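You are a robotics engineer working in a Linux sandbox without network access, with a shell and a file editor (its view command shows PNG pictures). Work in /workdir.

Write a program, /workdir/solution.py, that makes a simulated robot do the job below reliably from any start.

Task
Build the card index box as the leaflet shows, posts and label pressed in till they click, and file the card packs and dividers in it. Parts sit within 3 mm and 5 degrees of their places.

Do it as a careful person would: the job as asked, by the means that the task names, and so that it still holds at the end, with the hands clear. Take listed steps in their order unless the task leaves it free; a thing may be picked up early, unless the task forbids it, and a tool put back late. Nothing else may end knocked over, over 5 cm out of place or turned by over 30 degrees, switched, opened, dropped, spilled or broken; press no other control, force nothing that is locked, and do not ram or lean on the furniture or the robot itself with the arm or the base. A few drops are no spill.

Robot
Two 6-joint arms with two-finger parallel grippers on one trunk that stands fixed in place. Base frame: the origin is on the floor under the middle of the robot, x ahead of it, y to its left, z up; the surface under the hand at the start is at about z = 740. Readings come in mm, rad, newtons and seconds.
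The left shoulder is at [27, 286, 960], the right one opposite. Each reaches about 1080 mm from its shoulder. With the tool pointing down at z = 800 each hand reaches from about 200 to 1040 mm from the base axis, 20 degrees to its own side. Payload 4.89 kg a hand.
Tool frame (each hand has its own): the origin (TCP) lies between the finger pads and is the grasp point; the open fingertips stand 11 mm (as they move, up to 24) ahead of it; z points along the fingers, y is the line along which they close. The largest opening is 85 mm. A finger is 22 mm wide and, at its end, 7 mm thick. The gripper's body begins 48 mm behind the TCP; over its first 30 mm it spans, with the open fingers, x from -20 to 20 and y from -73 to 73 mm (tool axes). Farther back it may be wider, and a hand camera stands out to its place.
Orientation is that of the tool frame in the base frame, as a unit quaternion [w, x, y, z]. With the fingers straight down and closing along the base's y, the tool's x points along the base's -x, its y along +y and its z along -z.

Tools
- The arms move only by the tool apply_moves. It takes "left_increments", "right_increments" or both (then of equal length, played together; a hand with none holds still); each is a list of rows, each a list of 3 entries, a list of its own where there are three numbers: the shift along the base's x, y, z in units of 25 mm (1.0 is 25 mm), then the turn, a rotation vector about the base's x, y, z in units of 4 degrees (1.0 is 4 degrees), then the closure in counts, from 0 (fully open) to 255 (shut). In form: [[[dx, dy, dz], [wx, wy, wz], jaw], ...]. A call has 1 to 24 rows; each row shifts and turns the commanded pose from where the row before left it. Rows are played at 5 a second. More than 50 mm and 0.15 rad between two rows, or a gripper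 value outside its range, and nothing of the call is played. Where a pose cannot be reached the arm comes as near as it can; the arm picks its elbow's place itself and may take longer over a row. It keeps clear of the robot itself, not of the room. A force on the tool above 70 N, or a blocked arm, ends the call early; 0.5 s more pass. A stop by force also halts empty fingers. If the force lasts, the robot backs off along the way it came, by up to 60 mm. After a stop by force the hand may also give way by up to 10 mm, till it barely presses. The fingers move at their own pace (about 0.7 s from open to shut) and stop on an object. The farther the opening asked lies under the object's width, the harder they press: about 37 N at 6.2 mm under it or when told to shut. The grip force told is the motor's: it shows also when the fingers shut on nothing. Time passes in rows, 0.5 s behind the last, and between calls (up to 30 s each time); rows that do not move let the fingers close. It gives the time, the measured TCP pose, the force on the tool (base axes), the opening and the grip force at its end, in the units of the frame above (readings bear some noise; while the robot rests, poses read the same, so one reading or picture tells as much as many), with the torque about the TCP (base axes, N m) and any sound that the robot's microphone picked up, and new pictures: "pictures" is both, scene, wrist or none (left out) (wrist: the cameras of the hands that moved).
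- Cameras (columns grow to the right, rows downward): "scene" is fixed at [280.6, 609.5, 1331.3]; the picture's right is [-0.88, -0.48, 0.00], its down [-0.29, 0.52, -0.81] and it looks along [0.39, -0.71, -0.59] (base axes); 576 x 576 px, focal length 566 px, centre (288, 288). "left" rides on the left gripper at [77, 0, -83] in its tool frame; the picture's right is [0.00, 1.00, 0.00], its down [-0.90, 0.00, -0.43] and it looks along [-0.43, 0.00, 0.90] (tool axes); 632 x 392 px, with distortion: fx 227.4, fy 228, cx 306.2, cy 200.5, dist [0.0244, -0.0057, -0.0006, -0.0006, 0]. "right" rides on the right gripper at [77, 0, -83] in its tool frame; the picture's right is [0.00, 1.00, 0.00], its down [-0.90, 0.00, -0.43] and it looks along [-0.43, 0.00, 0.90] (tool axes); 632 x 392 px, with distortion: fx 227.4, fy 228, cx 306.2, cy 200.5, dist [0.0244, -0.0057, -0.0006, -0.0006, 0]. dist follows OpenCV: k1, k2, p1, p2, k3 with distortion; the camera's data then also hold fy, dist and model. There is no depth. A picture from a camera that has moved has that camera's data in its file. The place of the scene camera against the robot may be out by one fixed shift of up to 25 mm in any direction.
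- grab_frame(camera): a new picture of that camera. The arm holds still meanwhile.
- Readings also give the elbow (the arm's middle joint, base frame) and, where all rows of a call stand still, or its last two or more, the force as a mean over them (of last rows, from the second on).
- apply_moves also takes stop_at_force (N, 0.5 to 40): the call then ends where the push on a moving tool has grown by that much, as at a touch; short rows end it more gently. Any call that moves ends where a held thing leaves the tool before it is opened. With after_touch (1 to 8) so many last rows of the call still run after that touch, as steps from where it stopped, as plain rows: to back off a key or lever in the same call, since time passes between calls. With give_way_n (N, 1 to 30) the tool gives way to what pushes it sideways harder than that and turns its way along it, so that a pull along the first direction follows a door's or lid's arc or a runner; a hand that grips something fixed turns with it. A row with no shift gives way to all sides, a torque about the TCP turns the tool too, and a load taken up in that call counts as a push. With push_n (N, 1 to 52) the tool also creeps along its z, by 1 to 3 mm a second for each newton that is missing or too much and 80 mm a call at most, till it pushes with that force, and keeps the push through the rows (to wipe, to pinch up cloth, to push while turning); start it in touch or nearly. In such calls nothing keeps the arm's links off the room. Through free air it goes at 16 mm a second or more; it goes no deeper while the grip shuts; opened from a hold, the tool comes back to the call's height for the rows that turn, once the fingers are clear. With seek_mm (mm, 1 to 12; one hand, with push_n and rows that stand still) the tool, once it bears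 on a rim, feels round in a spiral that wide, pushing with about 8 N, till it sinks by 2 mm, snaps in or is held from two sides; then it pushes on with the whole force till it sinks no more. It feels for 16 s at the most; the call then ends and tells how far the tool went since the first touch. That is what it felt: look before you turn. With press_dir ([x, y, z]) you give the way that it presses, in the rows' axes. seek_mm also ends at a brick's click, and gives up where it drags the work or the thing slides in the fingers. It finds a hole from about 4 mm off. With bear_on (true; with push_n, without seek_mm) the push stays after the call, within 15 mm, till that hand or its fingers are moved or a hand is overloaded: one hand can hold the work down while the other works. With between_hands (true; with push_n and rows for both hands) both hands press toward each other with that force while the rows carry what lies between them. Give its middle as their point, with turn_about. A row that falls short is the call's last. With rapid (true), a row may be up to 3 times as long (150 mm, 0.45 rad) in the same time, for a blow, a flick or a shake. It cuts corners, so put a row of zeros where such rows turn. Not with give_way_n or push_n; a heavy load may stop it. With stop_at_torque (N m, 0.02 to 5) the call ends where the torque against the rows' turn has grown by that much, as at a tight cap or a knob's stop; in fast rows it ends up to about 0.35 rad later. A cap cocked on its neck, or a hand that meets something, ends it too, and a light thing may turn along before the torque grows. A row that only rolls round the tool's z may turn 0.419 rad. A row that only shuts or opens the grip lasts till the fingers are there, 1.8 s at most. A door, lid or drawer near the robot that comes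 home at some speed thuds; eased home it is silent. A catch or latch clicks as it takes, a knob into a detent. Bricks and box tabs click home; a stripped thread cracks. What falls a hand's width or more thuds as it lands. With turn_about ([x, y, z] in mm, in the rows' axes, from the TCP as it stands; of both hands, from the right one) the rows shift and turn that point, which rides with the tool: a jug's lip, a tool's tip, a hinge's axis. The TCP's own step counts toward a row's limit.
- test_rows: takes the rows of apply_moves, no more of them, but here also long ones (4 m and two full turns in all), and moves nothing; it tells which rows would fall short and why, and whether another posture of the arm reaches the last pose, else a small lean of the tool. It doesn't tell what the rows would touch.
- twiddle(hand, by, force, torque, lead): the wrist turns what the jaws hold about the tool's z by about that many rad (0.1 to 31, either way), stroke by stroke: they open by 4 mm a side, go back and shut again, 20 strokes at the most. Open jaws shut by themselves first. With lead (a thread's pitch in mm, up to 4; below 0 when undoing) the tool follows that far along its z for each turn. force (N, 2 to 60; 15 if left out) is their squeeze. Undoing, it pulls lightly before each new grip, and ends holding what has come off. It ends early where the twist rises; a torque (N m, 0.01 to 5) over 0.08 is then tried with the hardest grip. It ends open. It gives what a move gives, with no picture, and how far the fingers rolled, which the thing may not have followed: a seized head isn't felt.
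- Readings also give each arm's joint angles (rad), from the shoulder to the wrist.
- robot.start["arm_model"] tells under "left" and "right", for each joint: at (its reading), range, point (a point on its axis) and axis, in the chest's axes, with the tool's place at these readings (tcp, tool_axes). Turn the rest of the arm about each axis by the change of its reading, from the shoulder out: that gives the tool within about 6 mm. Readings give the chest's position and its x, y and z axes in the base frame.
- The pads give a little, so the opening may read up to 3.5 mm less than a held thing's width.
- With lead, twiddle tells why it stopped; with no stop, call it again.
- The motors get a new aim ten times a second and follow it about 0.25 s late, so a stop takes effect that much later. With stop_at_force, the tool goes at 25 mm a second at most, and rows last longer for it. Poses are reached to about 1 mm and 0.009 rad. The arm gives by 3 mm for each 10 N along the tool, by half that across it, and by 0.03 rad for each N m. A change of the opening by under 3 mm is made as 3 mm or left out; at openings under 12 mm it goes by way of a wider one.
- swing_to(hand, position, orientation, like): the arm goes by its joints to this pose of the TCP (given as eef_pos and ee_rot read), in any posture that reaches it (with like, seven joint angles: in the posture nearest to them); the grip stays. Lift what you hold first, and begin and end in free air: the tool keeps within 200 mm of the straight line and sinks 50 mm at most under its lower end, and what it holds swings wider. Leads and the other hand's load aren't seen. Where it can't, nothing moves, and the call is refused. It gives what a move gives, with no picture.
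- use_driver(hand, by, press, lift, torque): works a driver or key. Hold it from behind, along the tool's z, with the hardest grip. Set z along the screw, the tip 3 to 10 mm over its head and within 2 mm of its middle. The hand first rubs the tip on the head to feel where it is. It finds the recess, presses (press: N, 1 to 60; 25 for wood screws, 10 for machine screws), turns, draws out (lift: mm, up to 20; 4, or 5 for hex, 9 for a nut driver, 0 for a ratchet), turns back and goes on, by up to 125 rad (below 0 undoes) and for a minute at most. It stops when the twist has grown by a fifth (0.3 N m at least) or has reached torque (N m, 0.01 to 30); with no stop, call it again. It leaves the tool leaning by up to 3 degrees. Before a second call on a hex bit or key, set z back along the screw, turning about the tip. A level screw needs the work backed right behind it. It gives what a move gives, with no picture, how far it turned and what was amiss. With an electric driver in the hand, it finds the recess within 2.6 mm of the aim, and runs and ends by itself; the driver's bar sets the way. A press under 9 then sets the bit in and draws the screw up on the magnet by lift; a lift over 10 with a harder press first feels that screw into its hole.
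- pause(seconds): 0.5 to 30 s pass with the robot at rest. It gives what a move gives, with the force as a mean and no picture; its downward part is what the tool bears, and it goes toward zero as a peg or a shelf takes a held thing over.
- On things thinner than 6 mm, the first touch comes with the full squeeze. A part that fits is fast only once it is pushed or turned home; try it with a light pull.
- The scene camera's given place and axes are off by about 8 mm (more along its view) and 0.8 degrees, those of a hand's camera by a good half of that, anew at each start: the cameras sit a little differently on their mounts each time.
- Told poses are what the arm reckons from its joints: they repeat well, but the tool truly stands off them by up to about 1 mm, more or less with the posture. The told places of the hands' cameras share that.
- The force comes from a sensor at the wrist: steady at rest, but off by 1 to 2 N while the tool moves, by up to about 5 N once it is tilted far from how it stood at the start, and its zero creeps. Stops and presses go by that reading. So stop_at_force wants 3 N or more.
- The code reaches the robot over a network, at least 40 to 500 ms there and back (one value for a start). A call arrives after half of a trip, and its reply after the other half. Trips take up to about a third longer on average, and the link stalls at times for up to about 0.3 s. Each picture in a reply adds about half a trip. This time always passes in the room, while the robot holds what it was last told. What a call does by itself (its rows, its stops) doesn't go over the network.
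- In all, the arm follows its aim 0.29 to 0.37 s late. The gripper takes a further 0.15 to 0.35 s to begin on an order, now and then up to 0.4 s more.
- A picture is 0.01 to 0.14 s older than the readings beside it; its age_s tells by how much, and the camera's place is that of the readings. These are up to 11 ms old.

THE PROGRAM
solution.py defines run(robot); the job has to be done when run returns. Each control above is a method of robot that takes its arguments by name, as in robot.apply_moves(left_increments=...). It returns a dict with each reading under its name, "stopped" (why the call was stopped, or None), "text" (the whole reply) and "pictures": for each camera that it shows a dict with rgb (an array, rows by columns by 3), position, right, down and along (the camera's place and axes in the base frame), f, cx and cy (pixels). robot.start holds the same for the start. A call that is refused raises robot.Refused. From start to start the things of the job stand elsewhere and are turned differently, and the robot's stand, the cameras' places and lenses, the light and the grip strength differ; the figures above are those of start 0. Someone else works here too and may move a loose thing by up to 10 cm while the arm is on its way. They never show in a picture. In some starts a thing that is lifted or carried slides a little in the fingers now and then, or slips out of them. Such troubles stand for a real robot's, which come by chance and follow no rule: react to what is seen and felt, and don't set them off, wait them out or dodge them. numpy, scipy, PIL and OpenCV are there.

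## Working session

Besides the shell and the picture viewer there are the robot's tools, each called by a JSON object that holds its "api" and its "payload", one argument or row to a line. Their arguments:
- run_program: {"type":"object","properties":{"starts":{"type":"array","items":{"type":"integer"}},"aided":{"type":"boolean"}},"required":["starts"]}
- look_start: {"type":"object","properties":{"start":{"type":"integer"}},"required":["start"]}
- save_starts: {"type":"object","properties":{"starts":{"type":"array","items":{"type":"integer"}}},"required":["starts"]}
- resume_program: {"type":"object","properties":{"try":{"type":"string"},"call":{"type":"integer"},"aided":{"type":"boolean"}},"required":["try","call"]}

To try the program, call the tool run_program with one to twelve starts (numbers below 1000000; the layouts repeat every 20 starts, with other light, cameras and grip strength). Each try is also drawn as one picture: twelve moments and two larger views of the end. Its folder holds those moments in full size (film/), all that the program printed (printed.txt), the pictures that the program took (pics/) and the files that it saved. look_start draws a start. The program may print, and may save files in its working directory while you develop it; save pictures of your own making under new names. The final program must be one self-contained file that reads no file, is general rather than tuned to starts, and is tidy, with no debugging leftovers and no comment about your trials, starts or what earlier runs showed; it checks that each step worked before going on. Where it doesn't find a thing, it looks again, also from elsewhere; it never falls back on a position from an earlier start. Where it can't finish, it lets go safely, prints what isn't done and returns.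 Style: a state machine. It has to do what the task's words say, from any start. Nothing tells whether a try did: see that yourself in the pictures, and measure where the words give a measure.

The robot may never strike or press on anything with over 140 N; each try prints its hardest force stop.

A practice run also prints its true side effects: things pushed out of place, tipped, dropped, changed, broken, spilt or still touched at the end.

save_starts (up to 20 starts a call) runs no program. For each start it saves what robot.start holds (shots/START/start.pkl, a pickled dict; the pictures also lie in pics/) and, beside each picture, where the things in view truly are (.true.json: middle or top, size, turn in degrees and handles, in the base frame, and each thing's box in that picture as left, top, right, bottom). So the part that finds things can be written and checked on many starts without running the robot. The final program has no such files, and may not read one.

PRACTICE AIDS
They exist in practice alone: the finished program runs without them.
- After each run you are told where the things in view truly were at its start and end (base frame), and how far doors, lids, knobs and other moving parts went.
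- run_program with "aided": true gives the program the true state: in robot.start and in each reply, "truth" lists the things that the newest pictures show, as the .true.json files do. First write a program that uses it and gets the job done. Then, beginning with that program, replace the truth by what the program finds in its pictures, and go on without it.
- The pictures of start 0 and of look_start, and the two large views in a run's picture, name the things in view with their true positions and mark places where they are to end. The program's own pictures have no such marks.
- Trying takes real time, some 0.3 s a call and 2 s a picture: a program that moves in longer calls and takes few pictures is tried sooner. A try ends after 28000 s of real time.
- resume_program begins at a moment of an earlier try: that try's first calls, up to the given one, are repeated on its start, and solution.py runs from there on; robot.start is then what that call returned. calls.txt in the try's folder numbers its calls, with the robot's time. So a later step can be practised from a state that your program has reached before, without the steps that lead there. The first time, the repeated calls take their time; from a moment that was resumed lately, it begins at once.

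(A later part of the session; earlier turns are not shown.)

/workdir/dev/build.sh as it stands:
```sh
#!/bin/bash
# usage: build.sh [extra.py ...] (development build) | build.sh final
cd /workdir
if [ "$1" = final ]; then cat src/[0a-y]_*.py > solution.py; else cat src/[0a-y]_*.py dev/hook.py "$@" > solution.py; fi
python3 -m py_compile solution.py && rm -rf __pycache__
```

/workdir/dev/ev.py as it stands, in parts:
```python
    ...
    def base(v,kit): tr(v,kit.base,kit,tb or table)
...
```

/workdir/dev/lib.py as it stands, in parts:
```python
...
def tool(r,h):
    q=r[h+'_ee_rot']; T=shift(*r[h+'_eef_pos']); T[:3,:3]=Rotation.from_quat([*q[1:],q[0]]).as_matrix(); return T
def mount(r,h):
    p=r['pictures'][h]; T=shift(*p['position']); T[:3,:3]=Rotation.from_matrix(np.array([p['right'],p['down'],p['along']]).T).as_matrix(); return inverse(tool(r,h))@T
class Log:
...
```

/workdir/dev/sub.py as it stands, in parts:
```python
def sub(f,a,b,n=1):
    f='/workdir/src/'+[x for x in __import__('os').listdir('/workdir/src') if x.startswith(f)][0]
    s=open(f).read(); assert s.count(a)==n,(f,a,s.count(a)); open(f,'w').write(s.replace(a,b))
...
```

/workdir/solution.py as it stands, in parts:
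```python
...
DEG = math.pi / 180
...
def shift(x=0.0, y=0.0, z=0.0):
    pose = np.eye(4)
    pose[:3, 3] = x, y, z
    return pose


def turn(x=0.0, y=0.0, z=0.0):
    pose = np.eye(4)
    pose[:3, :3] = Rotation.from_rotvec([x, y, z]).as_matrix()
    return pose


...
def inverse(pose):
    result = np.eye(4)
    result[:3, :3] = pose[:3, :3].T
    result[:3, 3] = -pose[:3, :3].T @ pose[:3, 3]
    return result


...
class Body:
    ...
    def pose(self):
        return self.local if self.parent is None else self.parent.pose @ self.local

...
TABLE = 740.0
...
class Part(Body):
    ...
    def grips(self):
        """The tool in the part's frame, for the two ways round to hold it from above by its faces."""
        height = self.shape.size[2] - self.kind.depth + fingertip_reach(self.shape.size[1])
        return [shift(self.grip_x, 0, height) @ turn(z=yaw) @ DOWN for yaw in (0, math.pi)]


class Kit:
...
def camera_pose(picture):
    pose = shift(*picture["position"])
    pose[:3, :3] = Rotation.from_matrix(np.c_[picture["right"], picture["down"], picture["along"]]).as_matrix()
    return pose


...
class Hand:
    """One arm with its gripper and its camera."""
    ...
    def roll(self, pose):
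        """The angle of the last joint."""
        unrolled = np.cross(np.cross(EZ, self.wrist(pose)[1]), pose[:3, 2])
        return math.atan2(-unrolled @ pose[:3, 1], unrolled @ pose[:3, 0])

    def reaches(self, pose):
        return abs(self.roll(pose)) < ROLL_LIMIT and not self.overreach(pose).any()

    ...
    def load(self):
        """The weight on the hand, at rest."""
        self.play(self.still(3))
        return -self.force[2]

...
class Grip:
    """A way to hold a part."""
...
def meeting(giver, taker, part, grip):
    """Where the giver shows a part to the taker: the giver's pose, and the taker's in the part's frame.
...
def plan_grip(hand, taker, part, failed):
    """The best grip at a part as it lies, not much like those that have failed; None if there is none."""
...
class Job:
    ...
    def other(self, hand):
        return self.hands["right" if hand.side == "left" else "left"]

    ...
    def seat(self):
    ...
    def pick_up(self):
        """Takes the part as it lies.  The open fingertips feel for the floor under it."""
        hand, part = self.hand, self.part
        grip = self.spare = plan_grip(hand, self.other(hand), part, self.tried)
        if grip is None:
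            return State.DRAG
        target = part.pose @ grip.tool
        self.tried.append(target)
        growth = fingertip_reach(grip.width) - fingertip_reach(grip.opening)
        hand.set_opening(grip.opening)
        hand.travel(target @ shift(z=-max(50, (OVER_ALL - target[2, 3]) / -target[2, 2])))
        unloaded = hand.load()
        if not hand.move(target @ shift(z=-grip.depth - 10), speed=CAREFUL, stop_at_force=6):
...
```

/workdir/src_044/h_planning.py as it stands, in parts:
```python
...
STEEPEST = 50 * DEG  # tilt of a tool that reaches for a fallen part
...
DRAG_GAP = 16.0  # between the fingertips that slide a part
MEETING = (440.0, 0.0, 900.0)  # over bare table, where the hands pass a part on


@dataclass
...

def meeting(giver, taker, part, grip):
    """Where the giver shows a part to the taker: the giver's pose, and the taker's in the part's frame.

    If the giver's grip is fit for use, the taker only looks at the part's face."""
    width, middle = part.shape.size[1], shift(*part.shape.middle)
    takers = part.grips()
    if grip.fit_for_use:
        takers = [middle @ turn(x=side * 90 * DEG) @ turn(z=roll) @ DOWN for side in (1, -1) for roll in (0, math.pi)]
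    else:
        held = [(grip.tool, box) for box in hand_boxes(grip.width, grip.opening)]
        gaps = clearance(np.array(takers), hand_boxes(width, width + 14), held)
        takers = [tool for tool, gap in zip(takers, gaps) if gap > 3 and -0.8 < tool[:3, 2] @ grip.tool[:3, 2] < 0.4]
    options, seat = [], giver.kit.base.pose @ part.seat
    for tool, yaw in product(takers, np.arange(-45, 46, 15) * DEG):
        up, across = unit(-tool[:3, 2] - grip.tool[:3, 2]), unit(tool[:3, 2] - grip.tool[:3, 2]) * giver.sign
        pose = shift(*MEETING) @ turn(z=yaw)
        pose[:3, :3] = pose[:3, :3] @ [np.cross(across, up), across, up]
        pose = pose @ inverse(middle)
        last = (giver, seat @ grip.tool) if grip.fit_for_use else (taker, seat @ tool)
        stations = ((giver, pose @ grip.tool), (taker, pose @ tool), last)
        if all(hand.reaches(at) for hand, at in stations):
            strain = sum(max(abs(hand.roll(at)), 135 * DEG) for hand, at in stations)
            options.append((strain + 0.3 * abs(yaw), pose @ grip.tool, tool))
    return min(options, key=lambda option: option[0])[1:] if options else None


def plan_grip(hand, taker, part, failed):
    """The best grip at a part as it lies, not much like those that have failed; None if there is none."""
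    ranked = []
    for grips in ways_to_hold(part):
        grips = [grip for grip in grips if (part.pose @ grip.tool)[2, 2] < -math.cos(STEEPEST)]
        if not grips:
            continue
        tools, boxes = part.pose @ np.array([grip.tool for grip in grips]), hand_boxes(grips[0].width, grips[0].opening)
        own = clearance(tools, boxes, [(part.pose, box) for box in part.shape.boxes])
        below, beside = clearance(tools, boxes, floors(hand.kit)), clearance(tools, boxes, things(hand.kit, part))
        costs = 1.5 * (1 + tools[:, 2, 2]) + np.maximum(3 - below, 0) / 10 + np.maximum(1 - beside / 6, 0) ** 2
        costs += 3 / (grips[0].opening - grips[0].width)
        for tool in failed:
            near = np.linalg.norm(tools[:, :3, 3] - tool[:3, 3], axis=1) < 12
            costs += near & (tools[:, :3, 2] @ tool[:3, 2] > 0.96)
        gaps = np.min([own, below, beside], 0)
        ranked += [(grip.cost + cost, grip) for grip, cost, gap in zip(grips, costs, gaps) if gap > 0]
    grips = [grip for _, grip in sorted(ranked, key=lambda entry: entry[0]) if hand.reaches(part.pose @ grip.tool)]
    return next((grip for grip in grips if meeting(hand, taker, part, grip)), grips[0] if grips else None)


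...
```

{"api": "run_program", "payload": {
  "starts": [202,204,205,206,213,214]
}}

```text
start 202: the program ran to its end; ended at 1477 s after 619 calls; force stops 0; side effects: none; picture: runs/044_start202/film.png
truly, at the start (base frame, mm): index box base middle [621.0, -85.0, 748.0], turned 64.0 degrees; long box panel middle [480.0, 155.0, 775.0], turned -90.0 degrees; short box panel middle [522.0, 155.0, 775.0], turned -90.0 degrees; long box panel middle [564.0, 155.0, 775.0], turned -90.0 degrees; short box panel middle [606.0, 155.0, 775.0], turned -90.0 degrees; red divider middle [645.0, 155.0, 795.0], turned -90.0 degrees; blue divider middle [687.0, 155.0, 795.0], turned -90.0 degrees; green divider middle [729.0, 155.0, 795.0], turned -90.0 degrees; pink card pack middle [719.0, -315.0, 784.0], turned -90.0 degrees; blue card pack middle [663.0, -315.0, 784.0], turned -90.0 degrees; green card pack middle [607.0, -315.0, 784.0], turned -90.0 degrees; grooved corner post middle [545.0, -249.0, 780.0], turned -90.0 degrees; grooved corner post middle [545.0, -293.0, 780.0], turned -90.0 degrees; grooved corner post middle [545.0, -337.0, 780.0], turned -90.0 degrees; grooved corner post middle [545.0, -381.0, 780.0], turned -90.0 degrees; brass label holder middle [487.0, -315.0, 763.0], turned -90.0 degrees
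truly, at the end (base frame, mm): index box base middle [620.0, -85.0, 748.0], turned 63.0 degrees; long box panel middle [558.0, -53.0, 785.0], turned 63.0 degrees; short box panel middle [579.0, -148.0, 785.0], turned 153.0 degrees; long box panel middle [669.0, -109.0, 785.0], turned 63.0 degrees; short box panel middle [647.0, -14.0, 785.0], turned -27.0 degrees; red divider middle [657.0, -104.0, 797.0], turned 63.0 degrees; blue divider middle [626.0, -87.0, 797.0], turned 63.0 degrees; green divider middle [593.0, -71.0, 797.0], turned 63.0 degrees; pink card pack middle [642.0, -97.0, 790.0], turned 63.0 degrees; blue card pack middle [610.0, -81.0, 790.0], turned 63.0 degrees; green card pack middle [578.0, -64.0, 790.0], turned 63.0 degrees; grooved corner post middle [524.0, -120.0, 782.0], turned 63.0 degrees; grooved corner post middle [592.0, 14.0, 782.0], turned 63.0 degrees; grooved corner post middle [635.0, -176.0, 782.0], turned 63.0 degrees; grooved corner post middle [703.0, -43.0, 782.0], turned 63.0 degrees; brass label holder middle [687.0, -119.0, 765.0], turned 63.0 degrees
The box is built and filled.

start 204: the program ran to its end; ended at 1469 s after 623 calls; force stops 0; side effects: none; picture: runs/044_start204/film.png
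truly, at the start (base frame, mm): index box base middle [561.0, -41.0, 748.0], turned 29.0 degrees; long box panel middle [481.0, 209.0, 775.0], turned -91.0 degrees; short box panel middle [523.0, 209.0, 775.0], turned -91.0 degrees; long box panel middle [565.0, 208.0, 775.0], turned -91.0 degrees; short box panel middle [607.0, 208.0, 775.0], turned -91.0 degrees; red divider middle [645.0, 207.0, 795.0], turned -91.0 degrees; blue divider middle [688.0, 207.0, 795.0], turned -91.0 degrees; green divider middle [730.0, 206.0, 795.0], turned -91.0 degrees; pink card pack middle [719.0, -265.0, 784.0], turned -90.0 degrees; blue card pack middle [663.0, -265.0, 784.0], turned -90.0 degrees; green card pack middle [607.0, -265.0, 784.0], turned -90.0 degrees; grooved corner post middle [545.0, -199.0, 780.0], turned -90.0 degrees; grooved corner post middle [545.0, -243.0, 780.0], turned -90.0 degrees; grooved corner post middle [545.0, -287.0, 780.0], turned -90.0 degrees; grooved corner post middle [545.0, -331.0, 780.0], turned -90.0 degrees; brass label holder middle [487.0, -265.0, 763.0], turned -90.0 degrees
truly, at the end (base frame, mm): index box base middle [560.0, -41.0, 748.0], turned 28.0 degrees; long box panel middle [527.0, 20.0, 785.0], turned 28.0 degrees; short box panel middle [491.0, -70.0, 785.0], turned 118.0 degrees; long box panel middle [586.0, -89.0, 785.0], turned 28.0 degrees; short box panel middle [623.0, 2.0, 785.0], turned -62.0 degrees; red divider middle [581.0, -79.0, 797.0], turned 28.0 degrees; blue divider middle [563.0, -46.0, 797.0], turned 28.0 degrees; green divider middle [547.0, -16.0, 797.0], turned 28.0 degrees; pink card pack middle [573.0, -63.0, 790.0], turned 28.0 degrees; blue card pack middle [555.0, -31.0, 790.0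], turned 28.0 degrees; green card pack middle [538.0, 1.0, 790.0], turned 28.0 degrees; grooved corner post middle [461.0, -15.0, 782.0], turned 29.0 degrees; grooved corner post middle [593.0, 56.0, 782.0], turned 29.0 degrees; grooved corner post middle [520.0, -124.0, 782.0], turned 28.0 degrees; grooved corner post middle [652.0, -53.0, 782.0], turned 28.0 degrees; brass label holder middle [596.0, -106.0, 765.0], turned 28.0 degrees
The box is built and filled.

start 205: the program ran to its end; ended at 1212 s after 564 calls; force stops 0; side effects: none; picture: runs/044_start205/film.png
truly, at the start (base frame, mm): index box base middle [663.0, 11.0, 748.0], turned -165.0 degrees; long box panel middle [533.0, 259.0, 775.0], turned -89.0 degrees; short box panel middle [575.0, 260.0, 775.0], turned -89.0 degrees; long box panel middle [618.0, 261.0, 775.0], turned -89.0 degrees; short box panel middle [659.0, 261.0, 775.0], turned -89.0 degrees; red divider middle [698.0, 262.0, 795.0], turned -89.0 degrees; blue divider middle [740.0, 263.0, 795.0], turned -89.0 degrees; green divider middle [782.0, 264.0, 795.0], turned -89.0 degrees; pink card pack middle [769.0, -215.0, 784.0], turned -90.0 degrees; blue card pack middle [713.0, -215.0, 784.0], turned -90.0 degrees; green card pack middle [657.0, -215.0, 784.0], turned -90.0 degrees; grooved corner post middle [595.0, -149.0, 780.0], turned -90.0 degrees; grooved corner post middle [595.0, -193.0, 780.0], turned -90.0 degrees; grooved corner post middle [595.0, -237.0, 780.0], turned -90.0 degrees; grooved corner post middle [595.0, -281.0, 780.0], turned -90.0 degrees; brass label holder middle [537.0, -215.0, 763.0], turned -90.0 degrees
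truly, at the end (base frame, mm): index box base middle [663.0, 11.0, 748.0], turned -165.0 degrees; long box panel middle [681.0, -56.0, 785.0], turned -165.0 degrees; short box panel middle [737.0, 23.0, 785.0], turned -76.0 degrees; long box panel middle [649.0, 64.0, 785.0], turned -166.0 degrees; short box panel middle [592.0, -15.0, 785.0], turned 105.0 degrees; red divider middle [652.0, 53.0, 797.0], turned -166.0 degrees; blue divider middle [661.0, 18.0, 797.0], turned -166.0 degrees; green divider middle [670.0, -17.0, 797.0], turned -166.0 degrees; pink card pack middle [656.0, 35.0, 790.0], turned -166.0 degrees; blue card pack middle [665.0, 0.0, 790.0], turned -165.0 degrees; green card pack middle [674.0, -35.0, 790.0], turned -166.0 degrees; grooved corner post middle [753.0, -37.0, 782.0], turned -166.0 degrees; grooved corner post middle [608.0, -75.0, 782.0], turned -165.0 degrees; grooved corner post middle [722.0, 83.0, 782.0], turned -166.0 degrees; grooved corner post middle [577.0, 45.0, 782.0], turned -165.0 degrees; brass label holder middle [644.0, 83.0, 765.0], turned -166.0 degrees
The box is built and filled.

start 206: the program ran to its end; ended at 805 s after 326 calls; force stops 0; side effects: none; picture: runs/044_start206/film.png
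truly, at the start (base frame, mm): index box base middle [614.0, 23.0, 748.0], turned -155.0 degrees; long box panel middle [480.0, 255.0, 775.0], turned -90.0 degrees; short box panel middle [522.0, 255.0, 775.0], turned -90.0 degrees; long box panel middle [564.0, 255.0, 775.0], turned -90.0 degrees; short box panel middle [606.0, 255.0, 775.0], turned -90.0 degrees; red divider middle [645.0, 255.0, 795.0], turned -90.0 degrees; blue divider middle [687.0, 255.0, 795.0], turned -90.0 degrees; green divider middle [729.0, 255.0, 795.0], turned -90.0 degrees; pink card pack middle [716.0, -190.0, 784.0], turned -78.0 degrees; blue card pack middle [662.0, -202.0, 784.0], turned -78.0 degrees; green card pack middle [680.0, -320.0, 778.0], turned -3.0 degrees; grooved corner post middle [532.0, -162.0, 780.0], turned -78.0 degrees; grooved corner post middle [542.0, -205.0, 780.0], turned -78.0 degrees; grooved corner post middle [551.0, -248.0, 780.0], turned -78.0 degrees; grooved corner post middle [560.0, -291.0, 780.0], turned -78.0 degrees; brass label holder middle [489.0, -238.0, 763.0], turned -78.0 degrees
truly, at the end (base frame, mm): index box base middle [613.0, 21.0, 748.0], turned -155.0 degrees; long box panel middle [643.0, -42.0, 785.0], turned -155.0 degrees; short box panel middle [685.0, 46.0, 785.0], turned -65.0 degrees; long box panel middle [591.0, 70.0, 785.0], turned -155.0 degrees; short box panel middle [549.0, -17.0, 785.0], turned 115.0 degrees; red divider middle [645.0, 255.0, 795.0], turned -90.0 degrees; blue divider middle [687.0, 255.0, 795.0], turned -90.0 degrees; green divider middle [729.0, 255.0, 795.0], turned -90.0 degrees; pink card pack middle [716.0, -190.0, 784.0], turned -78.0 degrees; blue card pack middle [662.0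, -202.0, 784.0], turned -78.0 degrees; green card pack middle [440.0, 1.0, 778.0], turned 0.0 degrees; grooved corner post middle [711.0, -10.0, 782.0], turned -155.0 degrees; grooved corner post middle [575.0, -74.0, 782.0], turned -155.0 degrees; grooved corner post middle [658.0, 102.0, 782.0], turned -155.0 degrees; grooved corner post middle [522.0, 39.0, 782.0], turned -155.0 degrees; brass label holder middle [582.0, 89.0, 765.0], turned -155.0 degrees
Cannot go on: the right arm was stopped on its way.
Not done, or not confirmed: green pack, green divider, blue pack, blue divider, pink pack, red divider.

start 213: the program ran to its end; ended at 1236 s after 593 calls; force stops 0; side effects: none; picture: runs/044_start213/film.png
truly, at the start (base frame, mm): index box base middle [577.0, -60.0, 748.0], turned -84.0 degrees; long box panel middle [480.0, 205.0, 775.0], turned -90.0 degrees; short box panel middle [522.0, 205.0, 775.0], turned -90.0 degrees; long box panel middle [564.0, 205.0, 775.0], turned -90.0 degrees; short box panel middle [606.0, 205.0, 775.0], turned -90.0 degrees; red divider middle [645.0, 205.0, 795.0], turned -90.0 degrees; blue divider middle [687.0, 205.0, 795.0], turned -90.0 degrees; green divider middle [729.0, 205.0, 795.0], turned -90.0 degrees; pink card pack middle [770.0, -334.0, 778.0], turned -84.0 degrees; blue card pack middle [663.0, -265.0, 784.0], turned -90.0 degrees; green card pack middle [607.0, -265.0, 784.0], turned -90.0 degrees; grooved corner post middle [545.0, -199.0, 780.0], turned -90.0 degrees; grooved corner post middle [545.0, -243.0, 780.0], turned -90.0 degrees; grooved corner post middle [545.0, -287.0, 780.0], turned -90.0 degrees; grooved corner post middle [545.0, -331.0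, 780.0], turned -90.0 degrees; brass label holder middle [487.0, -265.0, 763.0], turned -90.0 degrees
truly, at the end (base frame, mm): index box base middle [578.0, -62.0, 748.0], turned -85.0 degrees; long box panel middle [647.0, -56.0, 785.0], turned -85.0 degrees; short box panel middle [579.0, 14.0, 785.0], turned 5.0 degrees; long box panel middle [523.0, -67.0, 785.0], turned -85.0 degrees; short box panel middle [591.0, -136.0, 785.0], turned -175.0 degrees; red divider middle [535.0, -65.0, 797.0], turned -85.0 degrees; blue divider middle [571.0, -63.0, 797.0], turned -85.0 degrees; green divider middle [607.0, -60.0, 797.0], turned -85.0 degrees; pink card pack middle [553.0, -65.0, 790.0], turned -85.0 degrees; blue card pack middle [589.0, -62.0, 790.0], turned -85.0 degrees; green card pack middle [625.0, -58.0, 790.0], turned -85.0 degrees; grooved corner post middle [641.0, 19.0, 782.0], turned -85.0 degrees; grooved corner post middle [654.0, -131.0, 782.0], turned -85.0 degrees; grooved corner post middle [517.0, 8.0, 782.0], turned -85.0 degrees; grooved corner post middle [530.0, -141.0, 782.0], turned -84.0 degrees; brass label holder middle [504.0, -68.0, 765.0], turned -85.0 degrees
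The box is built and filled.

start 214: the program ran to its end; ended at 1418 s after 574 calls; force stops 0; side effects: none; picture: runs/044_start214/film.png
truly, at the start (base frame, mm): index box base middle [722.0, -4.0, 748.0], turned -88.0 degrees; long box panel middle [630.0, 255.0, 775.0], turned -90.0 degrees; short box panel middle [672.0, 255.0, 775.0], turned -90.0 degrees; long box panel middle [714.0, 255.0, 775.0], turned -90.0 degrees; short box panel middle [756.0, 255.0, 775.0], turned -90.0 degrees; red divider middle [795.0, 255.0, 795.0], turned -90.0 degrees; blue divider middle [837.0, 255.0, 795.0], turned -90.0 degrees; green divider middle [879.0, 255.0, 795.0], turned -90.0 degrees; pink card pack middle [869.0, -215.0, 784.0], turned -90.0 degrees; blue card pack middle [813.0, -215.0, 784.0], turned -90.0 degrees; green card pack middle [757.0, -215.0, 784.0], turned -90.0 degrees; grooved corner post middle [695.0, -149.0, 780.0], turned -90.0 degrees; grooved corner post middle [695.0, -193.0, 780.0], turned -90.0 degrees; grooved corner post middle [695.0, -237.0, 780.0], turned -90.0 degrees; grooved corner post middle [695.0, -281.0, 780.0], turned -90.0 degrees; brass label holder middle [637.0, -215.0, 763.0], turned -90.0 degrees
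truly, at the end (base frame, mm): index box base middle [722.0, -5.0, 748.0], turned -89.0 degrees; long box panel middle [791.0, -3.0, 785.0], turned -89.0 degrees; short box panel middle [728.0, 71.0, 785.0], turned 1.0 degrees; long box panel middle [667.0, -6.0, 785.0], turned -89.0 degrees; short box panel middle [730.0, -80.0, 785.0], turned -179.0 degrees; red divider middle [678.0, -5.0, 797.0], turned -89.0 degrees; blue divider middle [714.0, -5.0, 797.0], turned -89.0 degrees; green divider middle [750.0, -5.0, 797.0], turned -89.0 degrees; pink card pack middle [697.0, -5.0, 790.0], turned -89.0 degrees; blue card pack middle [733.0, -4.0, 790.0], turned -89.0 degrees; green card pack middle [769.0, -3.0, 790.0], turned -89.0 degrees; grooved corner post middle [790.0, 72.0, 782.0], turned -89.0 degrees; grooved corner post middle [792.0, -78.0, 782.0], turned -89.0 degrees; grooved corner post middle [666.0, 70.0, 782.0], turned -89.0 degrees; grooved corner post middle [668.0, -80.0, 782.0], turned -90.0 degrees; brass label holder middle [647.0, -6.0, 765.0], turned -89.0 degrees
The box is built and filled.
```

```bash
cd /workdir; ls runs/044_start206 runs/044_start206/film; ls runs/044_start206/pics | tail -30; tail -75 runs/044_start206/calls.txt | cut -c1-330
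```

```text
runs/044_start206:
calls.txt
film
film.png
pics
printed.txt
solution.py

runs/044_start206/film:
00_0s.png
01_24s.png
02_66s.png
03_97s.png
04_142s.png
05_181s.png
06_253s.png
07_327s.png
08_455s.png
09_564s.png
10_742s.png
11_805s.png
298_left.json
298_left.png
301_left.json
301_left.png
309_left.json
309_left.png
314_left.json
314_left.png
328_left.json
328_left.png
331_right.json
331_right.png
333_right.json
333_right.png
335_right.json
335_right.png
337_right.json
337_right.png
340_right.json
340_right.png
342_right.json
342_right.png
344_right.json
344_right.png
346_right.json
346_right.png
348_right.json
348_right.png
362_right.json
362_right.png
252 604.6 s apply_moves
253 605.8 s apply_moves
254 612.2 s apply_moves
255 614.2 s apply_moves
256 615.4 s apply_moves
257 617.3 s apply_moves
258 620.0 s apply_moves
259 622.4 s apply_moves
260 624.1 s apply_moves
261 629.9 s apply_moves
262 631.7 s apply_moves
263 632.8 s apply_moves
264 635.8 s apply_moves
265 637.2 s apply_moves
266 642.2 s apply_moves
267 643.5 s apply_moves
268 644.7 s apply_moves
269 646.7 s apply_moves
270 648.0 s apply_moves
271 649.4 s apply_moves
272 650.8 s apply_moves
273 652.2 s apply_moves
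274 653.6 s apply_moves
275 656.8 s apply_moves
276 661.1 s apply_moves
277 663.2 s apply_moves
278 665.4 s apply_moves
279 667.4 s apply_moves
280 670.1 s apply_moves
281 671.3 s apply_moves
282 676.5 s apply_moves
283 681.8 s apply_moves
284 683.0 s apply_moves
285 688.5 s apply_moves
286 689.6 s apply_moves
287 691.6 s apply_moves
288 692.7 s apply_moves
289 694.6 s apply_moves
290 695.8 s apply_moves
291 699.2 s apply_moves
292 701.3 s apply_moves
293 714.6 s apply_moves
294 715.8 s apply_moves
295 718.0 s apply_moves
296 719.2 s apply_moves
297 721.1 s apply_moves
298 722.2 s apply_moves
299 725.6 s apply_moves
300 727.6 s apply_moves
301 742.4 s apply_moves
302 744.0 s apply_moves
303 746.5 s apply_moves
304 747.7 s apply_moves
305 748.9 s apply_moves
306 752.5 s apply_moves
307 753.6 s apply_moves
308 755.8 s apply_moves
309 758.2 s apply_moves
310 759.8 s apply_moves
311 765.5 s apply_moves
312 768.9 s apply_moves
313 770.0 s apply_moves
314 773.7 s apply_moves
315 775.0 s apply_moves
316 776.3 s apply_moves
317 777.5 s apply_moves
318 779.4 s apply_moves
319 780.9 s apply_moves
320 786.7 s apply_moves
321 789.9 s apply_moves
322 795.1 s apply_moves
323 797.2 s apply_moves
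324 799.2 s apply_moves
325 800.3 s apply_moves
326 804.4 s apply_moves
```

View /workdir/runs/044_start206/film.png

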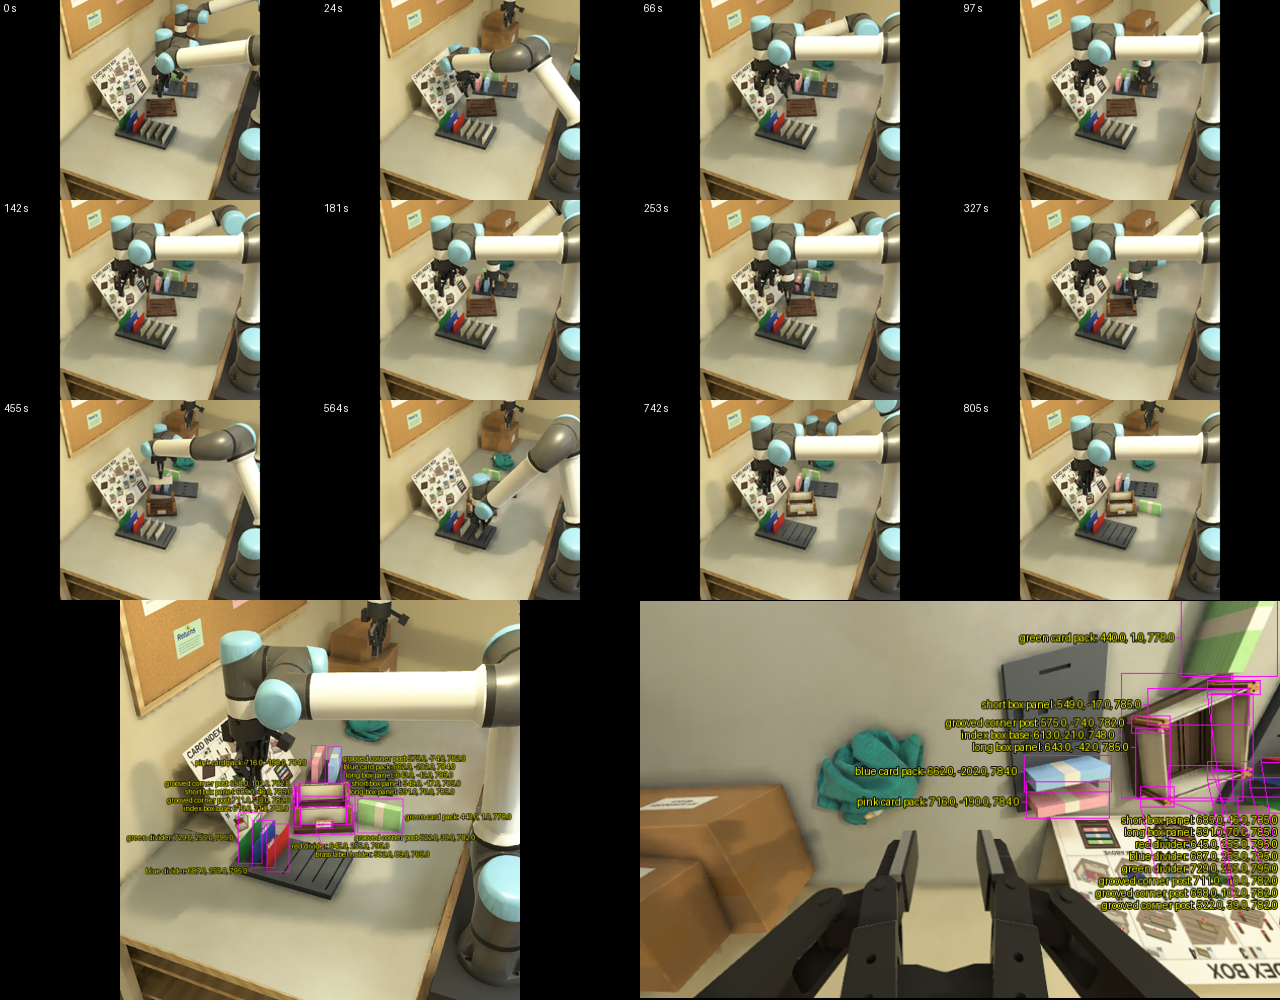

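```bash
cd /workdir; for r in runs/044_*; do echo $r $(stat -c '%y' $r/solution.py $r/pics/000_left.png $r/calls.txt $r/film.png | cut -c12-19); done; ls -l --time-style=full-iso runs/044_start206/pics | awk '{print $7,$9}' | grep png | sed -n '1p;20p;40p;60p;$p'; for n in 348 362; do cat runs/044_start206/pics/${n}_right.json | tr -d ' \n'; echo; done; ls runs/044_start206/pics | grep png | tr '\n' ' '; uptime; ps aux --sort=-%cpu | head -5 | cut -c1-150
```

```text
runs/044_start202 05:26:54 00:00:00 00:00:00 00:00:00
runs/044_start204 05:26:54 00:00:00 00:00:00 00:00:00
runs/044_start205 05:26:54 00:00:00 00:00:00 00:00:00
runs/044_start206 05:26:54 00:00:00 00:00:00 00:00:00
runs/044_start213 05:27:09 00:00:00 00:00:00 00:00:00
runs/044_start214 05:27:09 00:00:00 00:00:00 00:00:00
00:00:00.000000000 000_left.png
00:00:00.000000000 049_right.png
00:00:00.000000000 222_left.png
00:00:00.000000000 340_right.png
00:00:00.000000000 362_right.png
{"position":[633.0,-206.9,1015.9],"right":[0.0426,0.9149,-0.4014],"down":[0.9185,0.1222,0.3761],"along":[0.3931,-0.3846,-0.8351],"f":227.4,"cx":306.2,"cy":200.5,"fy":228.0,"dist":[0.0244,-0.0057,-0.0006,-0.0006,0],"model":"radial","age_s":0.031}
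{"position":[693.6,32.9,1014.7],"right":[0.3856,-0.9162,0.1094],"down":[-0.8503,-0.3068,0.4275],"along":[-0.3581,-0.2579,-0.8974],"f":227.4,"cx":306.2,"cy":200.5,"fy":228.0,"dist":[0.0244,-0.0057,-0.0006,-0.0006,0],"model":"radial","age_s":0.032}
000_left.png 000_right.png 000_scene.png 004_left.png 006_left.png 009_left.png 012_left.png 015_left.png 017_left.png 020_left.png 023_left.png 027_right.png 030_right.png 032_right.png 035_right.png 038_right.png 040_right.png 043_right.png 046_right.png 049_right.png 057_right.png 064_right.png 081_right.png 084_right.png 092_right.png 098_right.png 119_right.png 121_right.png 129_right.png 135_right.png 157_right.png 159_right.png 166_right.png 173_right.png 190_right.png 192_right.png 199_right.png 204_right.png 219_right.png 222_left.png 229_left.png 234_left.png 248_left.png 250_left.png 257_left.png 263_left.png 274_left.png 276_left.png 283_left.png 289_left.png 298_left.png 301_left.png 309_left.png 314_left.png 328_left.png 331_right.png 333_right.png 335_right.png 337_right.png 340_right.png 342_right.png 344_right.png 346_right.png 348_right.png 362_right.png  08:38:23 up 1 day,  8:25,  0 users,  load average: 0.00, 0.00, 0.00
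USER       PID %CPU %MEM    VSZ   RSS TTY      STAT START   TIME COMMAND
root         1  0.2  0.3  67244 14752 ?        S<Ll  2026   5:08 /process_api --firecracker-init --addr 0.0.0.0:2024 --max-ws-buffer-size 32768 --bloc
root     13795  0.0  0.0      0     0 ?        I    08:38   0:00 [kdamond.0]
root        43  0.0  0.0      0     0 ?        SN    2026   0:08 [khugepaged]
```

```bash
cd /workdir; python3 - <<'EOF'
import cv2,numpy as np
d='runs/044_start206/'
a=[cv2.imread(d+'pics/%d_right.png'%n) for n in (331,342,348,362)]
top=np.vstack([np.hstack(a[:2]),np.hstack(a[2:])])
f=np.hstack([cv2.resize(cv2.imread(d+'film/'+n),(632,632)) for n in ('10_742s.png','11_805s.png')])
cv2.imwrite('/tmp/v206.png',np.vstack([top,f]))
EOF
```

```text
(no output)
```

View /tmp/v206.png

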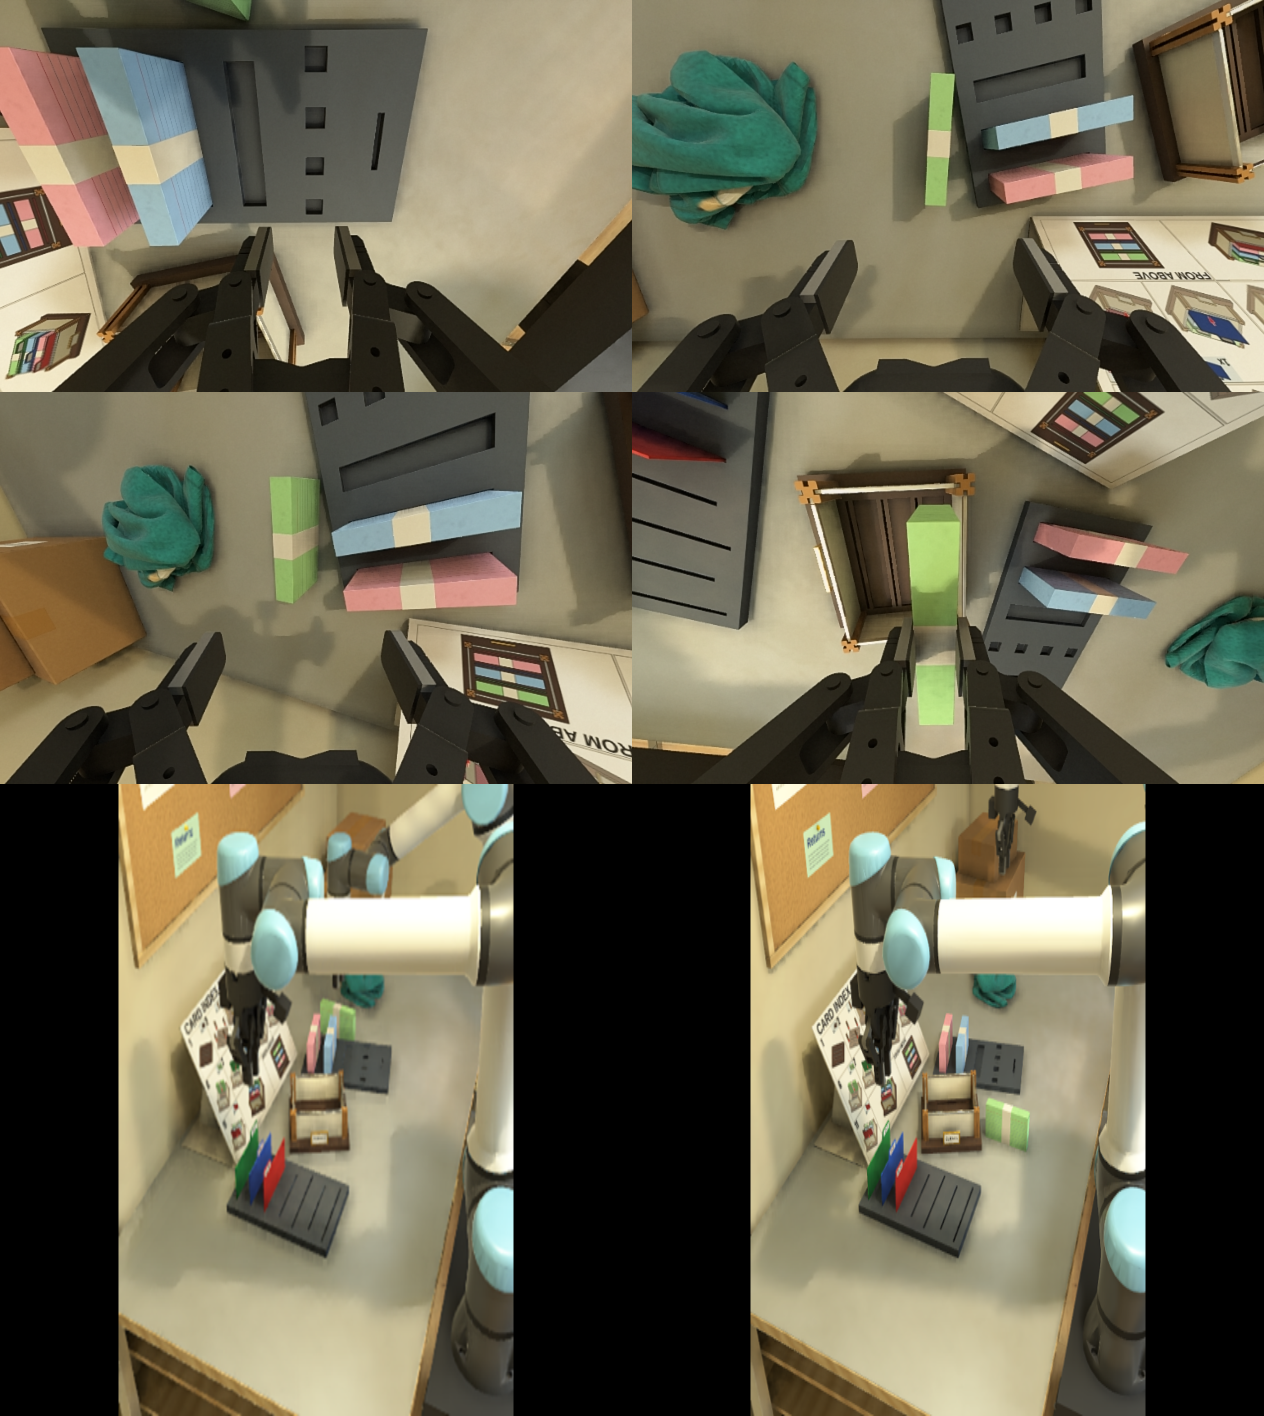

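```bash
cd /workdir; stat -c '%n %y %z' runs/044_start* runs/044_start206/calls.txt runs/044_start202/calls.txt runs/043_start*/calls.txt runs/043_start*/solution.py runs/037_start*/calls.txt runs/037_start200/solution.py | sed 's/\.[0-9]* +0000//g'; for r in runs/037_start*; do echo $r; tail -3 $r/printed.txt | cut -c1-200; done; cd dev; python3 - <<'EOF'
from lib import *
import json
g=Log('037_start200'); st=pickle.load(open('/workdir/runs/037_start200/start.pkl','rb'))
h=Hand.__new__(Hand); h.sign=-1; h.side='right'
m=inverse(camera_pose(json.load(open('/workdir/runs/044_start206/pics/000_right.json'))))
M=mount(st,'right')
for n in (348,362):
    T=camera_pose(json.load(open('/workdir/runs/044_start206/pics/%d_right.json'%n)))@inverse(M)
    print(n,T,'roll',h.roll(T)/DEG)
EOF
grep -ho "out of reach.\{0,200\}\|stopped: .\{0,200\}" ../runs/0[23]*/texts.txt | cut -c1-160 | sed 's/[0-9.]\+/N/g' | sort | uniq -c | sort -rn | head -20
```

```text
runs/044_start202 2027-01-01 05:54:21 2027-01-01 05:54:21
runs/044_start204 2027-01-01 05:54:39 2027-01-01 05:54:39
runs/044_start205 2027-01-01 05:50:04 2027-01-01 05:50:04
runs/044_start206 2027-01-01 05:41:48 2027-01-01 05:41:48
runs/044_start213 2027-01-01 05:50:41 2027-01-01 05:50:41
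runs/044_start214 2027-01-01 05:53:43 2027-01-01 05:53:43
runs/044_start206/calls.txt 1970-01-01 00:00:00 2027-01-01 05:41:48
runs/044_start202/calls.txt 1970-01-01 00:00:00 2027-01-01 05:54:21
runs/043_start201/calls.txt 1970-01-01 00:00:00 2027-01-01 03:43:03
runs/043_start210/calls.txt 1970-01-01 00:00:00 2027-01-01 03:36:32
runs/043_start201/solution.py 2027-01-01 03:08:18 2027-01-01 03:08:18
runs/043_start210/solution.py 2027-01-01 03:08:18 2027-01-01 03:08:18
runs/037_start200/calls.txt 1970-01-01 00:00:00 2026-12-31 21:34:28
runs/037_start203/calls.txt 1970-01-01 00:00:00 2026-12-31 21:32:38
runs/037_start207/calls.txt 1970-01-01 00:00:00 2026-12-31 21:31:12
runs/037_start209/calls.txt 1970-01-01 00:00:00 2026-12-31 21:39:03
runs/037_start212/calls.txt 1970-01-01 00:00:00 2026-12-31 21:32:03
runs/037_start216/calls.txt 1970-01-01 00:00:00 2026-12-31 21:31:07
runs/037_start200/solution.py 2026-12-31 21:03:59 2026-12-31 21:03:59
runs/037_start200
The box is built and filled.
cpu 66 s, 685 calls, 111 looks
runs/037_start203
The box is built and filled.
cpu 62 s, 677 calls, 110 looks
runs/037_start207
The box is built and filled.
cpu 55 s, 626 calls, 102 looks
runs/037_start209
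The box is built and filled.
cpu 80 s, 850 calls, 132 looks
runs/037_start212
The box is built and filled.
cpu 51 s, 591 calls, 99 looks
runs/037_start216
The box is built and filled.
cpu 55 s, 571 calls, 103 looks
348 [[  -1.      0.05   -0.04  706.29]
 [   0.06    0.91   -0.4  -244.55]
 [   0.02   -0.4    -0.92  938.97]
 [   0.      0.      0.      1.  ]] roll 16.170743698948748
362 [[  0.92   0.38   0.04 626.19]
 [  0.39  -0.92  -0.1   -4.79]
 [ -0.     0.11  -0.99 932.59]
 [  0.     0.     0.     1.  ]] roll -175.20254911120074
```

```bash
cd /workdir/dev; cat > t49.py <<'EOF'
from lib import *
K=Kit(); H={}
for s in('left','right'):
    h=Hand.__new__(Hand); h.sign=1 if s=='left' else -1; h.side=s; h.kit=K; H[s]=h
K.base.local=shift(613,21,TABLE)@turn(z=-155*DEG); K.card_rack.local=shift(605,-214,TABLE)@turn(z=-78*DEG); K.panel_rack.local=shift(603,255,TABLE)@turn(z=-90*DEG); K.back=776
for p in K.parts[:9]: p.parent,p.local=K.base,p.seat
p=K.parts[9]; print(p.name); p.last_seen=p.pose; p.parent=None; p.local=shift(680,-320,TABLE)@turn(z=-3*DEG)
R,L=H['right'],H['left']; seat=K.base.pose@p.seat
for g in p.grips():
    G=Grip(g,20,32,12,fit_for_use=True); m=meeting(R,L,p,G)
    print('pick',R.roll(p.pose@g)/DEG,'seat',R.roll(seat@g)/DEG,'lean',R.roll(seat@turn(x=6.5*DEG)@shift(z=110)@g)/DEG,'meeting',m and (R.roll(m[0])/DEG,m[0][:3,3],m[0][:3,2]))
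G=plan_grip(R,L,p,[]); print(G, R.roll(p.pose@G.tool)/DEG)
st=pickle.load(open('/workdir/runs/037_start200/start.pkl','rb')); print(st['arm_model']['right'])
EOF
python3 t49.py; grep -h "reach" ../runs/0*/texts.txt | cut -c1-260 | sed 's/[0-9.]\+/N/g' | sort | uniq -c | sort -rn | head; cd ..; cp solution.py /workdir/final_044.py
cat src/[0a-h]_*.py > solution.py; cat >> solution.py <<'EOF'
def run(robot):
    print(robot.start["text"])
EOF
```

```text
green pack
pick -0.1576553875837578 seat 178.70354043022195 lean -177.14148798469463 meeting None
pick 179.84234461241624 seat -1.296459569778037 lean 2.858512015305373 meeting (15.962857860193823, array([440.  , -35.31, 935.31]), array([ 0.  ,  0.71, -0.71]))
Grip(tool=array([[-1.  ,  0.  ,  0.  ,  0.  ],
       [ 0.  ,  1.  ,  0.  ,  0.  ],
       [ 0.  ,  0.  , -1.  , 87.93],
       [ 0.  ,  0.  ,  0.  ,  1.  ]]), width=np.float64(22.0), opening=np.float64(34.0), depth=12, cost=0.0, fit_for_use=True) -0.1576553875837578
{'at': [-0.04032, 0.39776, 0.0, 1.40132, 1.79874, 1.5708, -0.04067], 'range': [[-2.96706, 2.96706], [-1.65806, 1.95477], [0.0, 0.0], [0.03491, 2.86234], [-1.15192, 4.76475], [-2.96706, 2.96706], [-3.05433, 3.05433]], 'point': [[60.0, -420.0, 0.0], [65.6, -282.1, 0.0], [65.6, -282.1, 0.0], [224.8, -419.6, 391.8], [606.3, -435.0, 303.1], [611.4, -308.1, 303.1], [711.3, -312.1, 203.1]], 'axis': [[0.0, 0.0, 1.0], [0.0403, 0.9992, 0.0], [0.0, 0.0, 0.0], [0.0403, 0.9992, 0.0], [-0.0403, -0.9992, 0.0], [-0.9992, 0.0403, 0.0004], [-0.0004, 0.0, -1.0]], 'slides': [False, False, False, False, False, False, False], 'tcp': [711.2, -312.1, 61.0], 'tool_axes': [[-1.0, -0.0004, 0.0004], [-0.0004, 1.0, 0.0], [-0.0004, 0.0, -1.0]]}
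     47 right hand out of reach, approached as far as the arm can: row N (row N: the arm would meet the other arm; short by N mm and N rad)
      6 left hand out of reach, approached as far as the arm can: row N (row N: joint N at its end (N is at the shoulder); short by N mm and N rad)
      3 right hand out of reach, approached as far as the arm can: row N (row N: joint N at its end (N is at the shoulder); short by N mm and N rad)
```

```bash
cd /workdir/dev; cat > e52.py <<'EOF'
from sub import *
sub('h_', '''MEETING = (440.0, 0.0, 900.0)  # over bare table, where the hands pass a part on
''', '''MEETING = (440.0, 0.0, 900.0)  # over bare table, where the hands pass a part on
SEAT_ROLL = 158 * DEG  # of the last joint, which has to turn on a little for the work at a seat
''')
sub('h_', '''def meeting(giver, taker, part, grip):''', '''def can_put_in(hand, part, tool):
    """Whether a hand that holds a part with this tool pose can work at its seat."""
    pose = hand.kit.base.pose @ part.seat @ tool
    return hand.reaches(pose) and abs(hand.roll(pose)) < SEAT_ROLL


def suit_to_wrist(hand, part):
    """A standing part whose front and back are alike goes in the other way round if the wrist needs that."""
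    direct = any(hand.reaches(part.pose @ tool) and can_put_in(hand, part, tool) for tool in part.grips())
    if part.pose[2, 2] > math.cos(STEEPEST) and not (direct or part.is_handed):
        part.local = part.pose @ turn(z=math.pi)


def meeting(giver, taker, part, grip):''')
sub('h_', '''        takers = [tool for tool, gap in zip(takers, gaps) if gap > 3 and -0.8 < tool[:3, 2] @ grip.tool[:3, 2] < 0.4]
''', '''        takers = [tool for tool, gap in zip(takers, gaps)
                  if gap > 3 and -0.8 < tool[:3, 2] @ grip.tool[:3, 2] < 0.4 and can_put_in(taker, part, tool)]
''')
sub('h_', '''        grips = [grip for grip in grips if (part.pose @ grip.tool)[2, 2] < -math.cos(STEEPEST)]
''', '''        grips = [grip for grip in grips if (part.pose @ grip.tool)[2, 2] < -math.cos(STEEPEST)
                 and (not grip.fit_for_use or can_put_in(hand, part, grip.tool))]
''')
sub('i_', '''        grip = self.spare = plan_grip(hand, self.other(hand), part, self.tried)
''', '''        suit_to_wrist(hand, part)
        grip = self.spare = plan_grip(hand, self.other(hand), part, self.tried)
''')
EOF
grep -q "def can_put_in" ../src/h_planning.py || python3 e52.py; cd ..; dev/build.sh final; awk 'length>120' solution.py | wc -l; cd dev
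cat > t50.py <<'EOF'
from lib import *
from multiprocessing import Pool
def scene(base,rack,n):
    K=Kit(); H={}
    for s in('left','right'):
        h=Hand.__new__(Hand); h.sign=1 if s=='left' else -1; h.side=s; h.kit=K; H[s]=h
    K.base.local=shift(base[0],base[1],TABLE)@turn(z=base[2]*DEG); K.card_rack.local=shift(rack[0],rack[1],TABLE)@turn(z=rack[2]*DEG)
    K.panel_rack.local=shift(rack[0],255,TABLE)@turn(z=-90*DEG); K.back=rack[0]+172
    for p in K.parts[:n]: p.parent,p.local=K.base,p.seat
    return K,H['right'],H['left'],K.parts[n]
def one(a):
    by,py,n,at=a
    K,R,L,p=scene((613,21,by),(605,-214,-78 if at[0]<700 else -90),n); p.last_seen=p.pose; p.parent=None; p.local=shift(*at,TABLE)@turn(z=py*DEG)
    b=p.pose; suit_to_wrist(R,p); flip=not np.allclose(b,p.pose); G=plan_grip(R,L,p,[])
    if G is None: return a,'none'
    m=meeting(R,L,p,G)
    return a,('use' if G.fit_for_use else 'over' if m else 'lay'),flip,round(R.roll(p.pose@G.tool)/DEG),round(R.roll(K.base.pose@p.seat@G.tool)/DEG) if G.fit_for_use else None,m is not None
print(one((-155,-3,9,(680,-320))))
A=[(by,py,n,at) for by in range(-180,180,30) for py in range(-180,180,30) for n,at in ((9,(680,-365)),(13,(760,-370)))]
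with Pool(2) as P: r=P.map(one,A)
print(Counter((x[0][2],x[1],*x[2:3]) for x in r)); print(max(abs(x[4]) for x in r if x[1]=='use')); print([x for x in r if x[1]!='use'][:12])
EOF
time timeout 300 python3 t50.py
```

```text
0
((-155, -3, 9, (680, -320)), 'use', True, 0, -1, True)
Counter({(9, 'use', False): 142, (13, 'use', False): 140, (9, 'use', True): 2, (13, 'use', True): 2, (13, 'lay', False): 2})
156
[((-150, 30, 13, (760, -370)), 'lay', False, -37, None, False), ((-150, 60, 13, (760, -370)), 'lay', False, -67, None, False)]
real	1m39.392s
user	3m14.959s
sys	0m0.136s
```

```bash
cd /workdir; dev/build.sh final; rm -rf src_045 final_044.py; cp -r src src_045; md5sum solution.py; tail -4 solution.py
```

```text
1e86ae1d1f4993e389936e383ff54c8b  solution.py


def run(robot):
    Job(robot).run()
```

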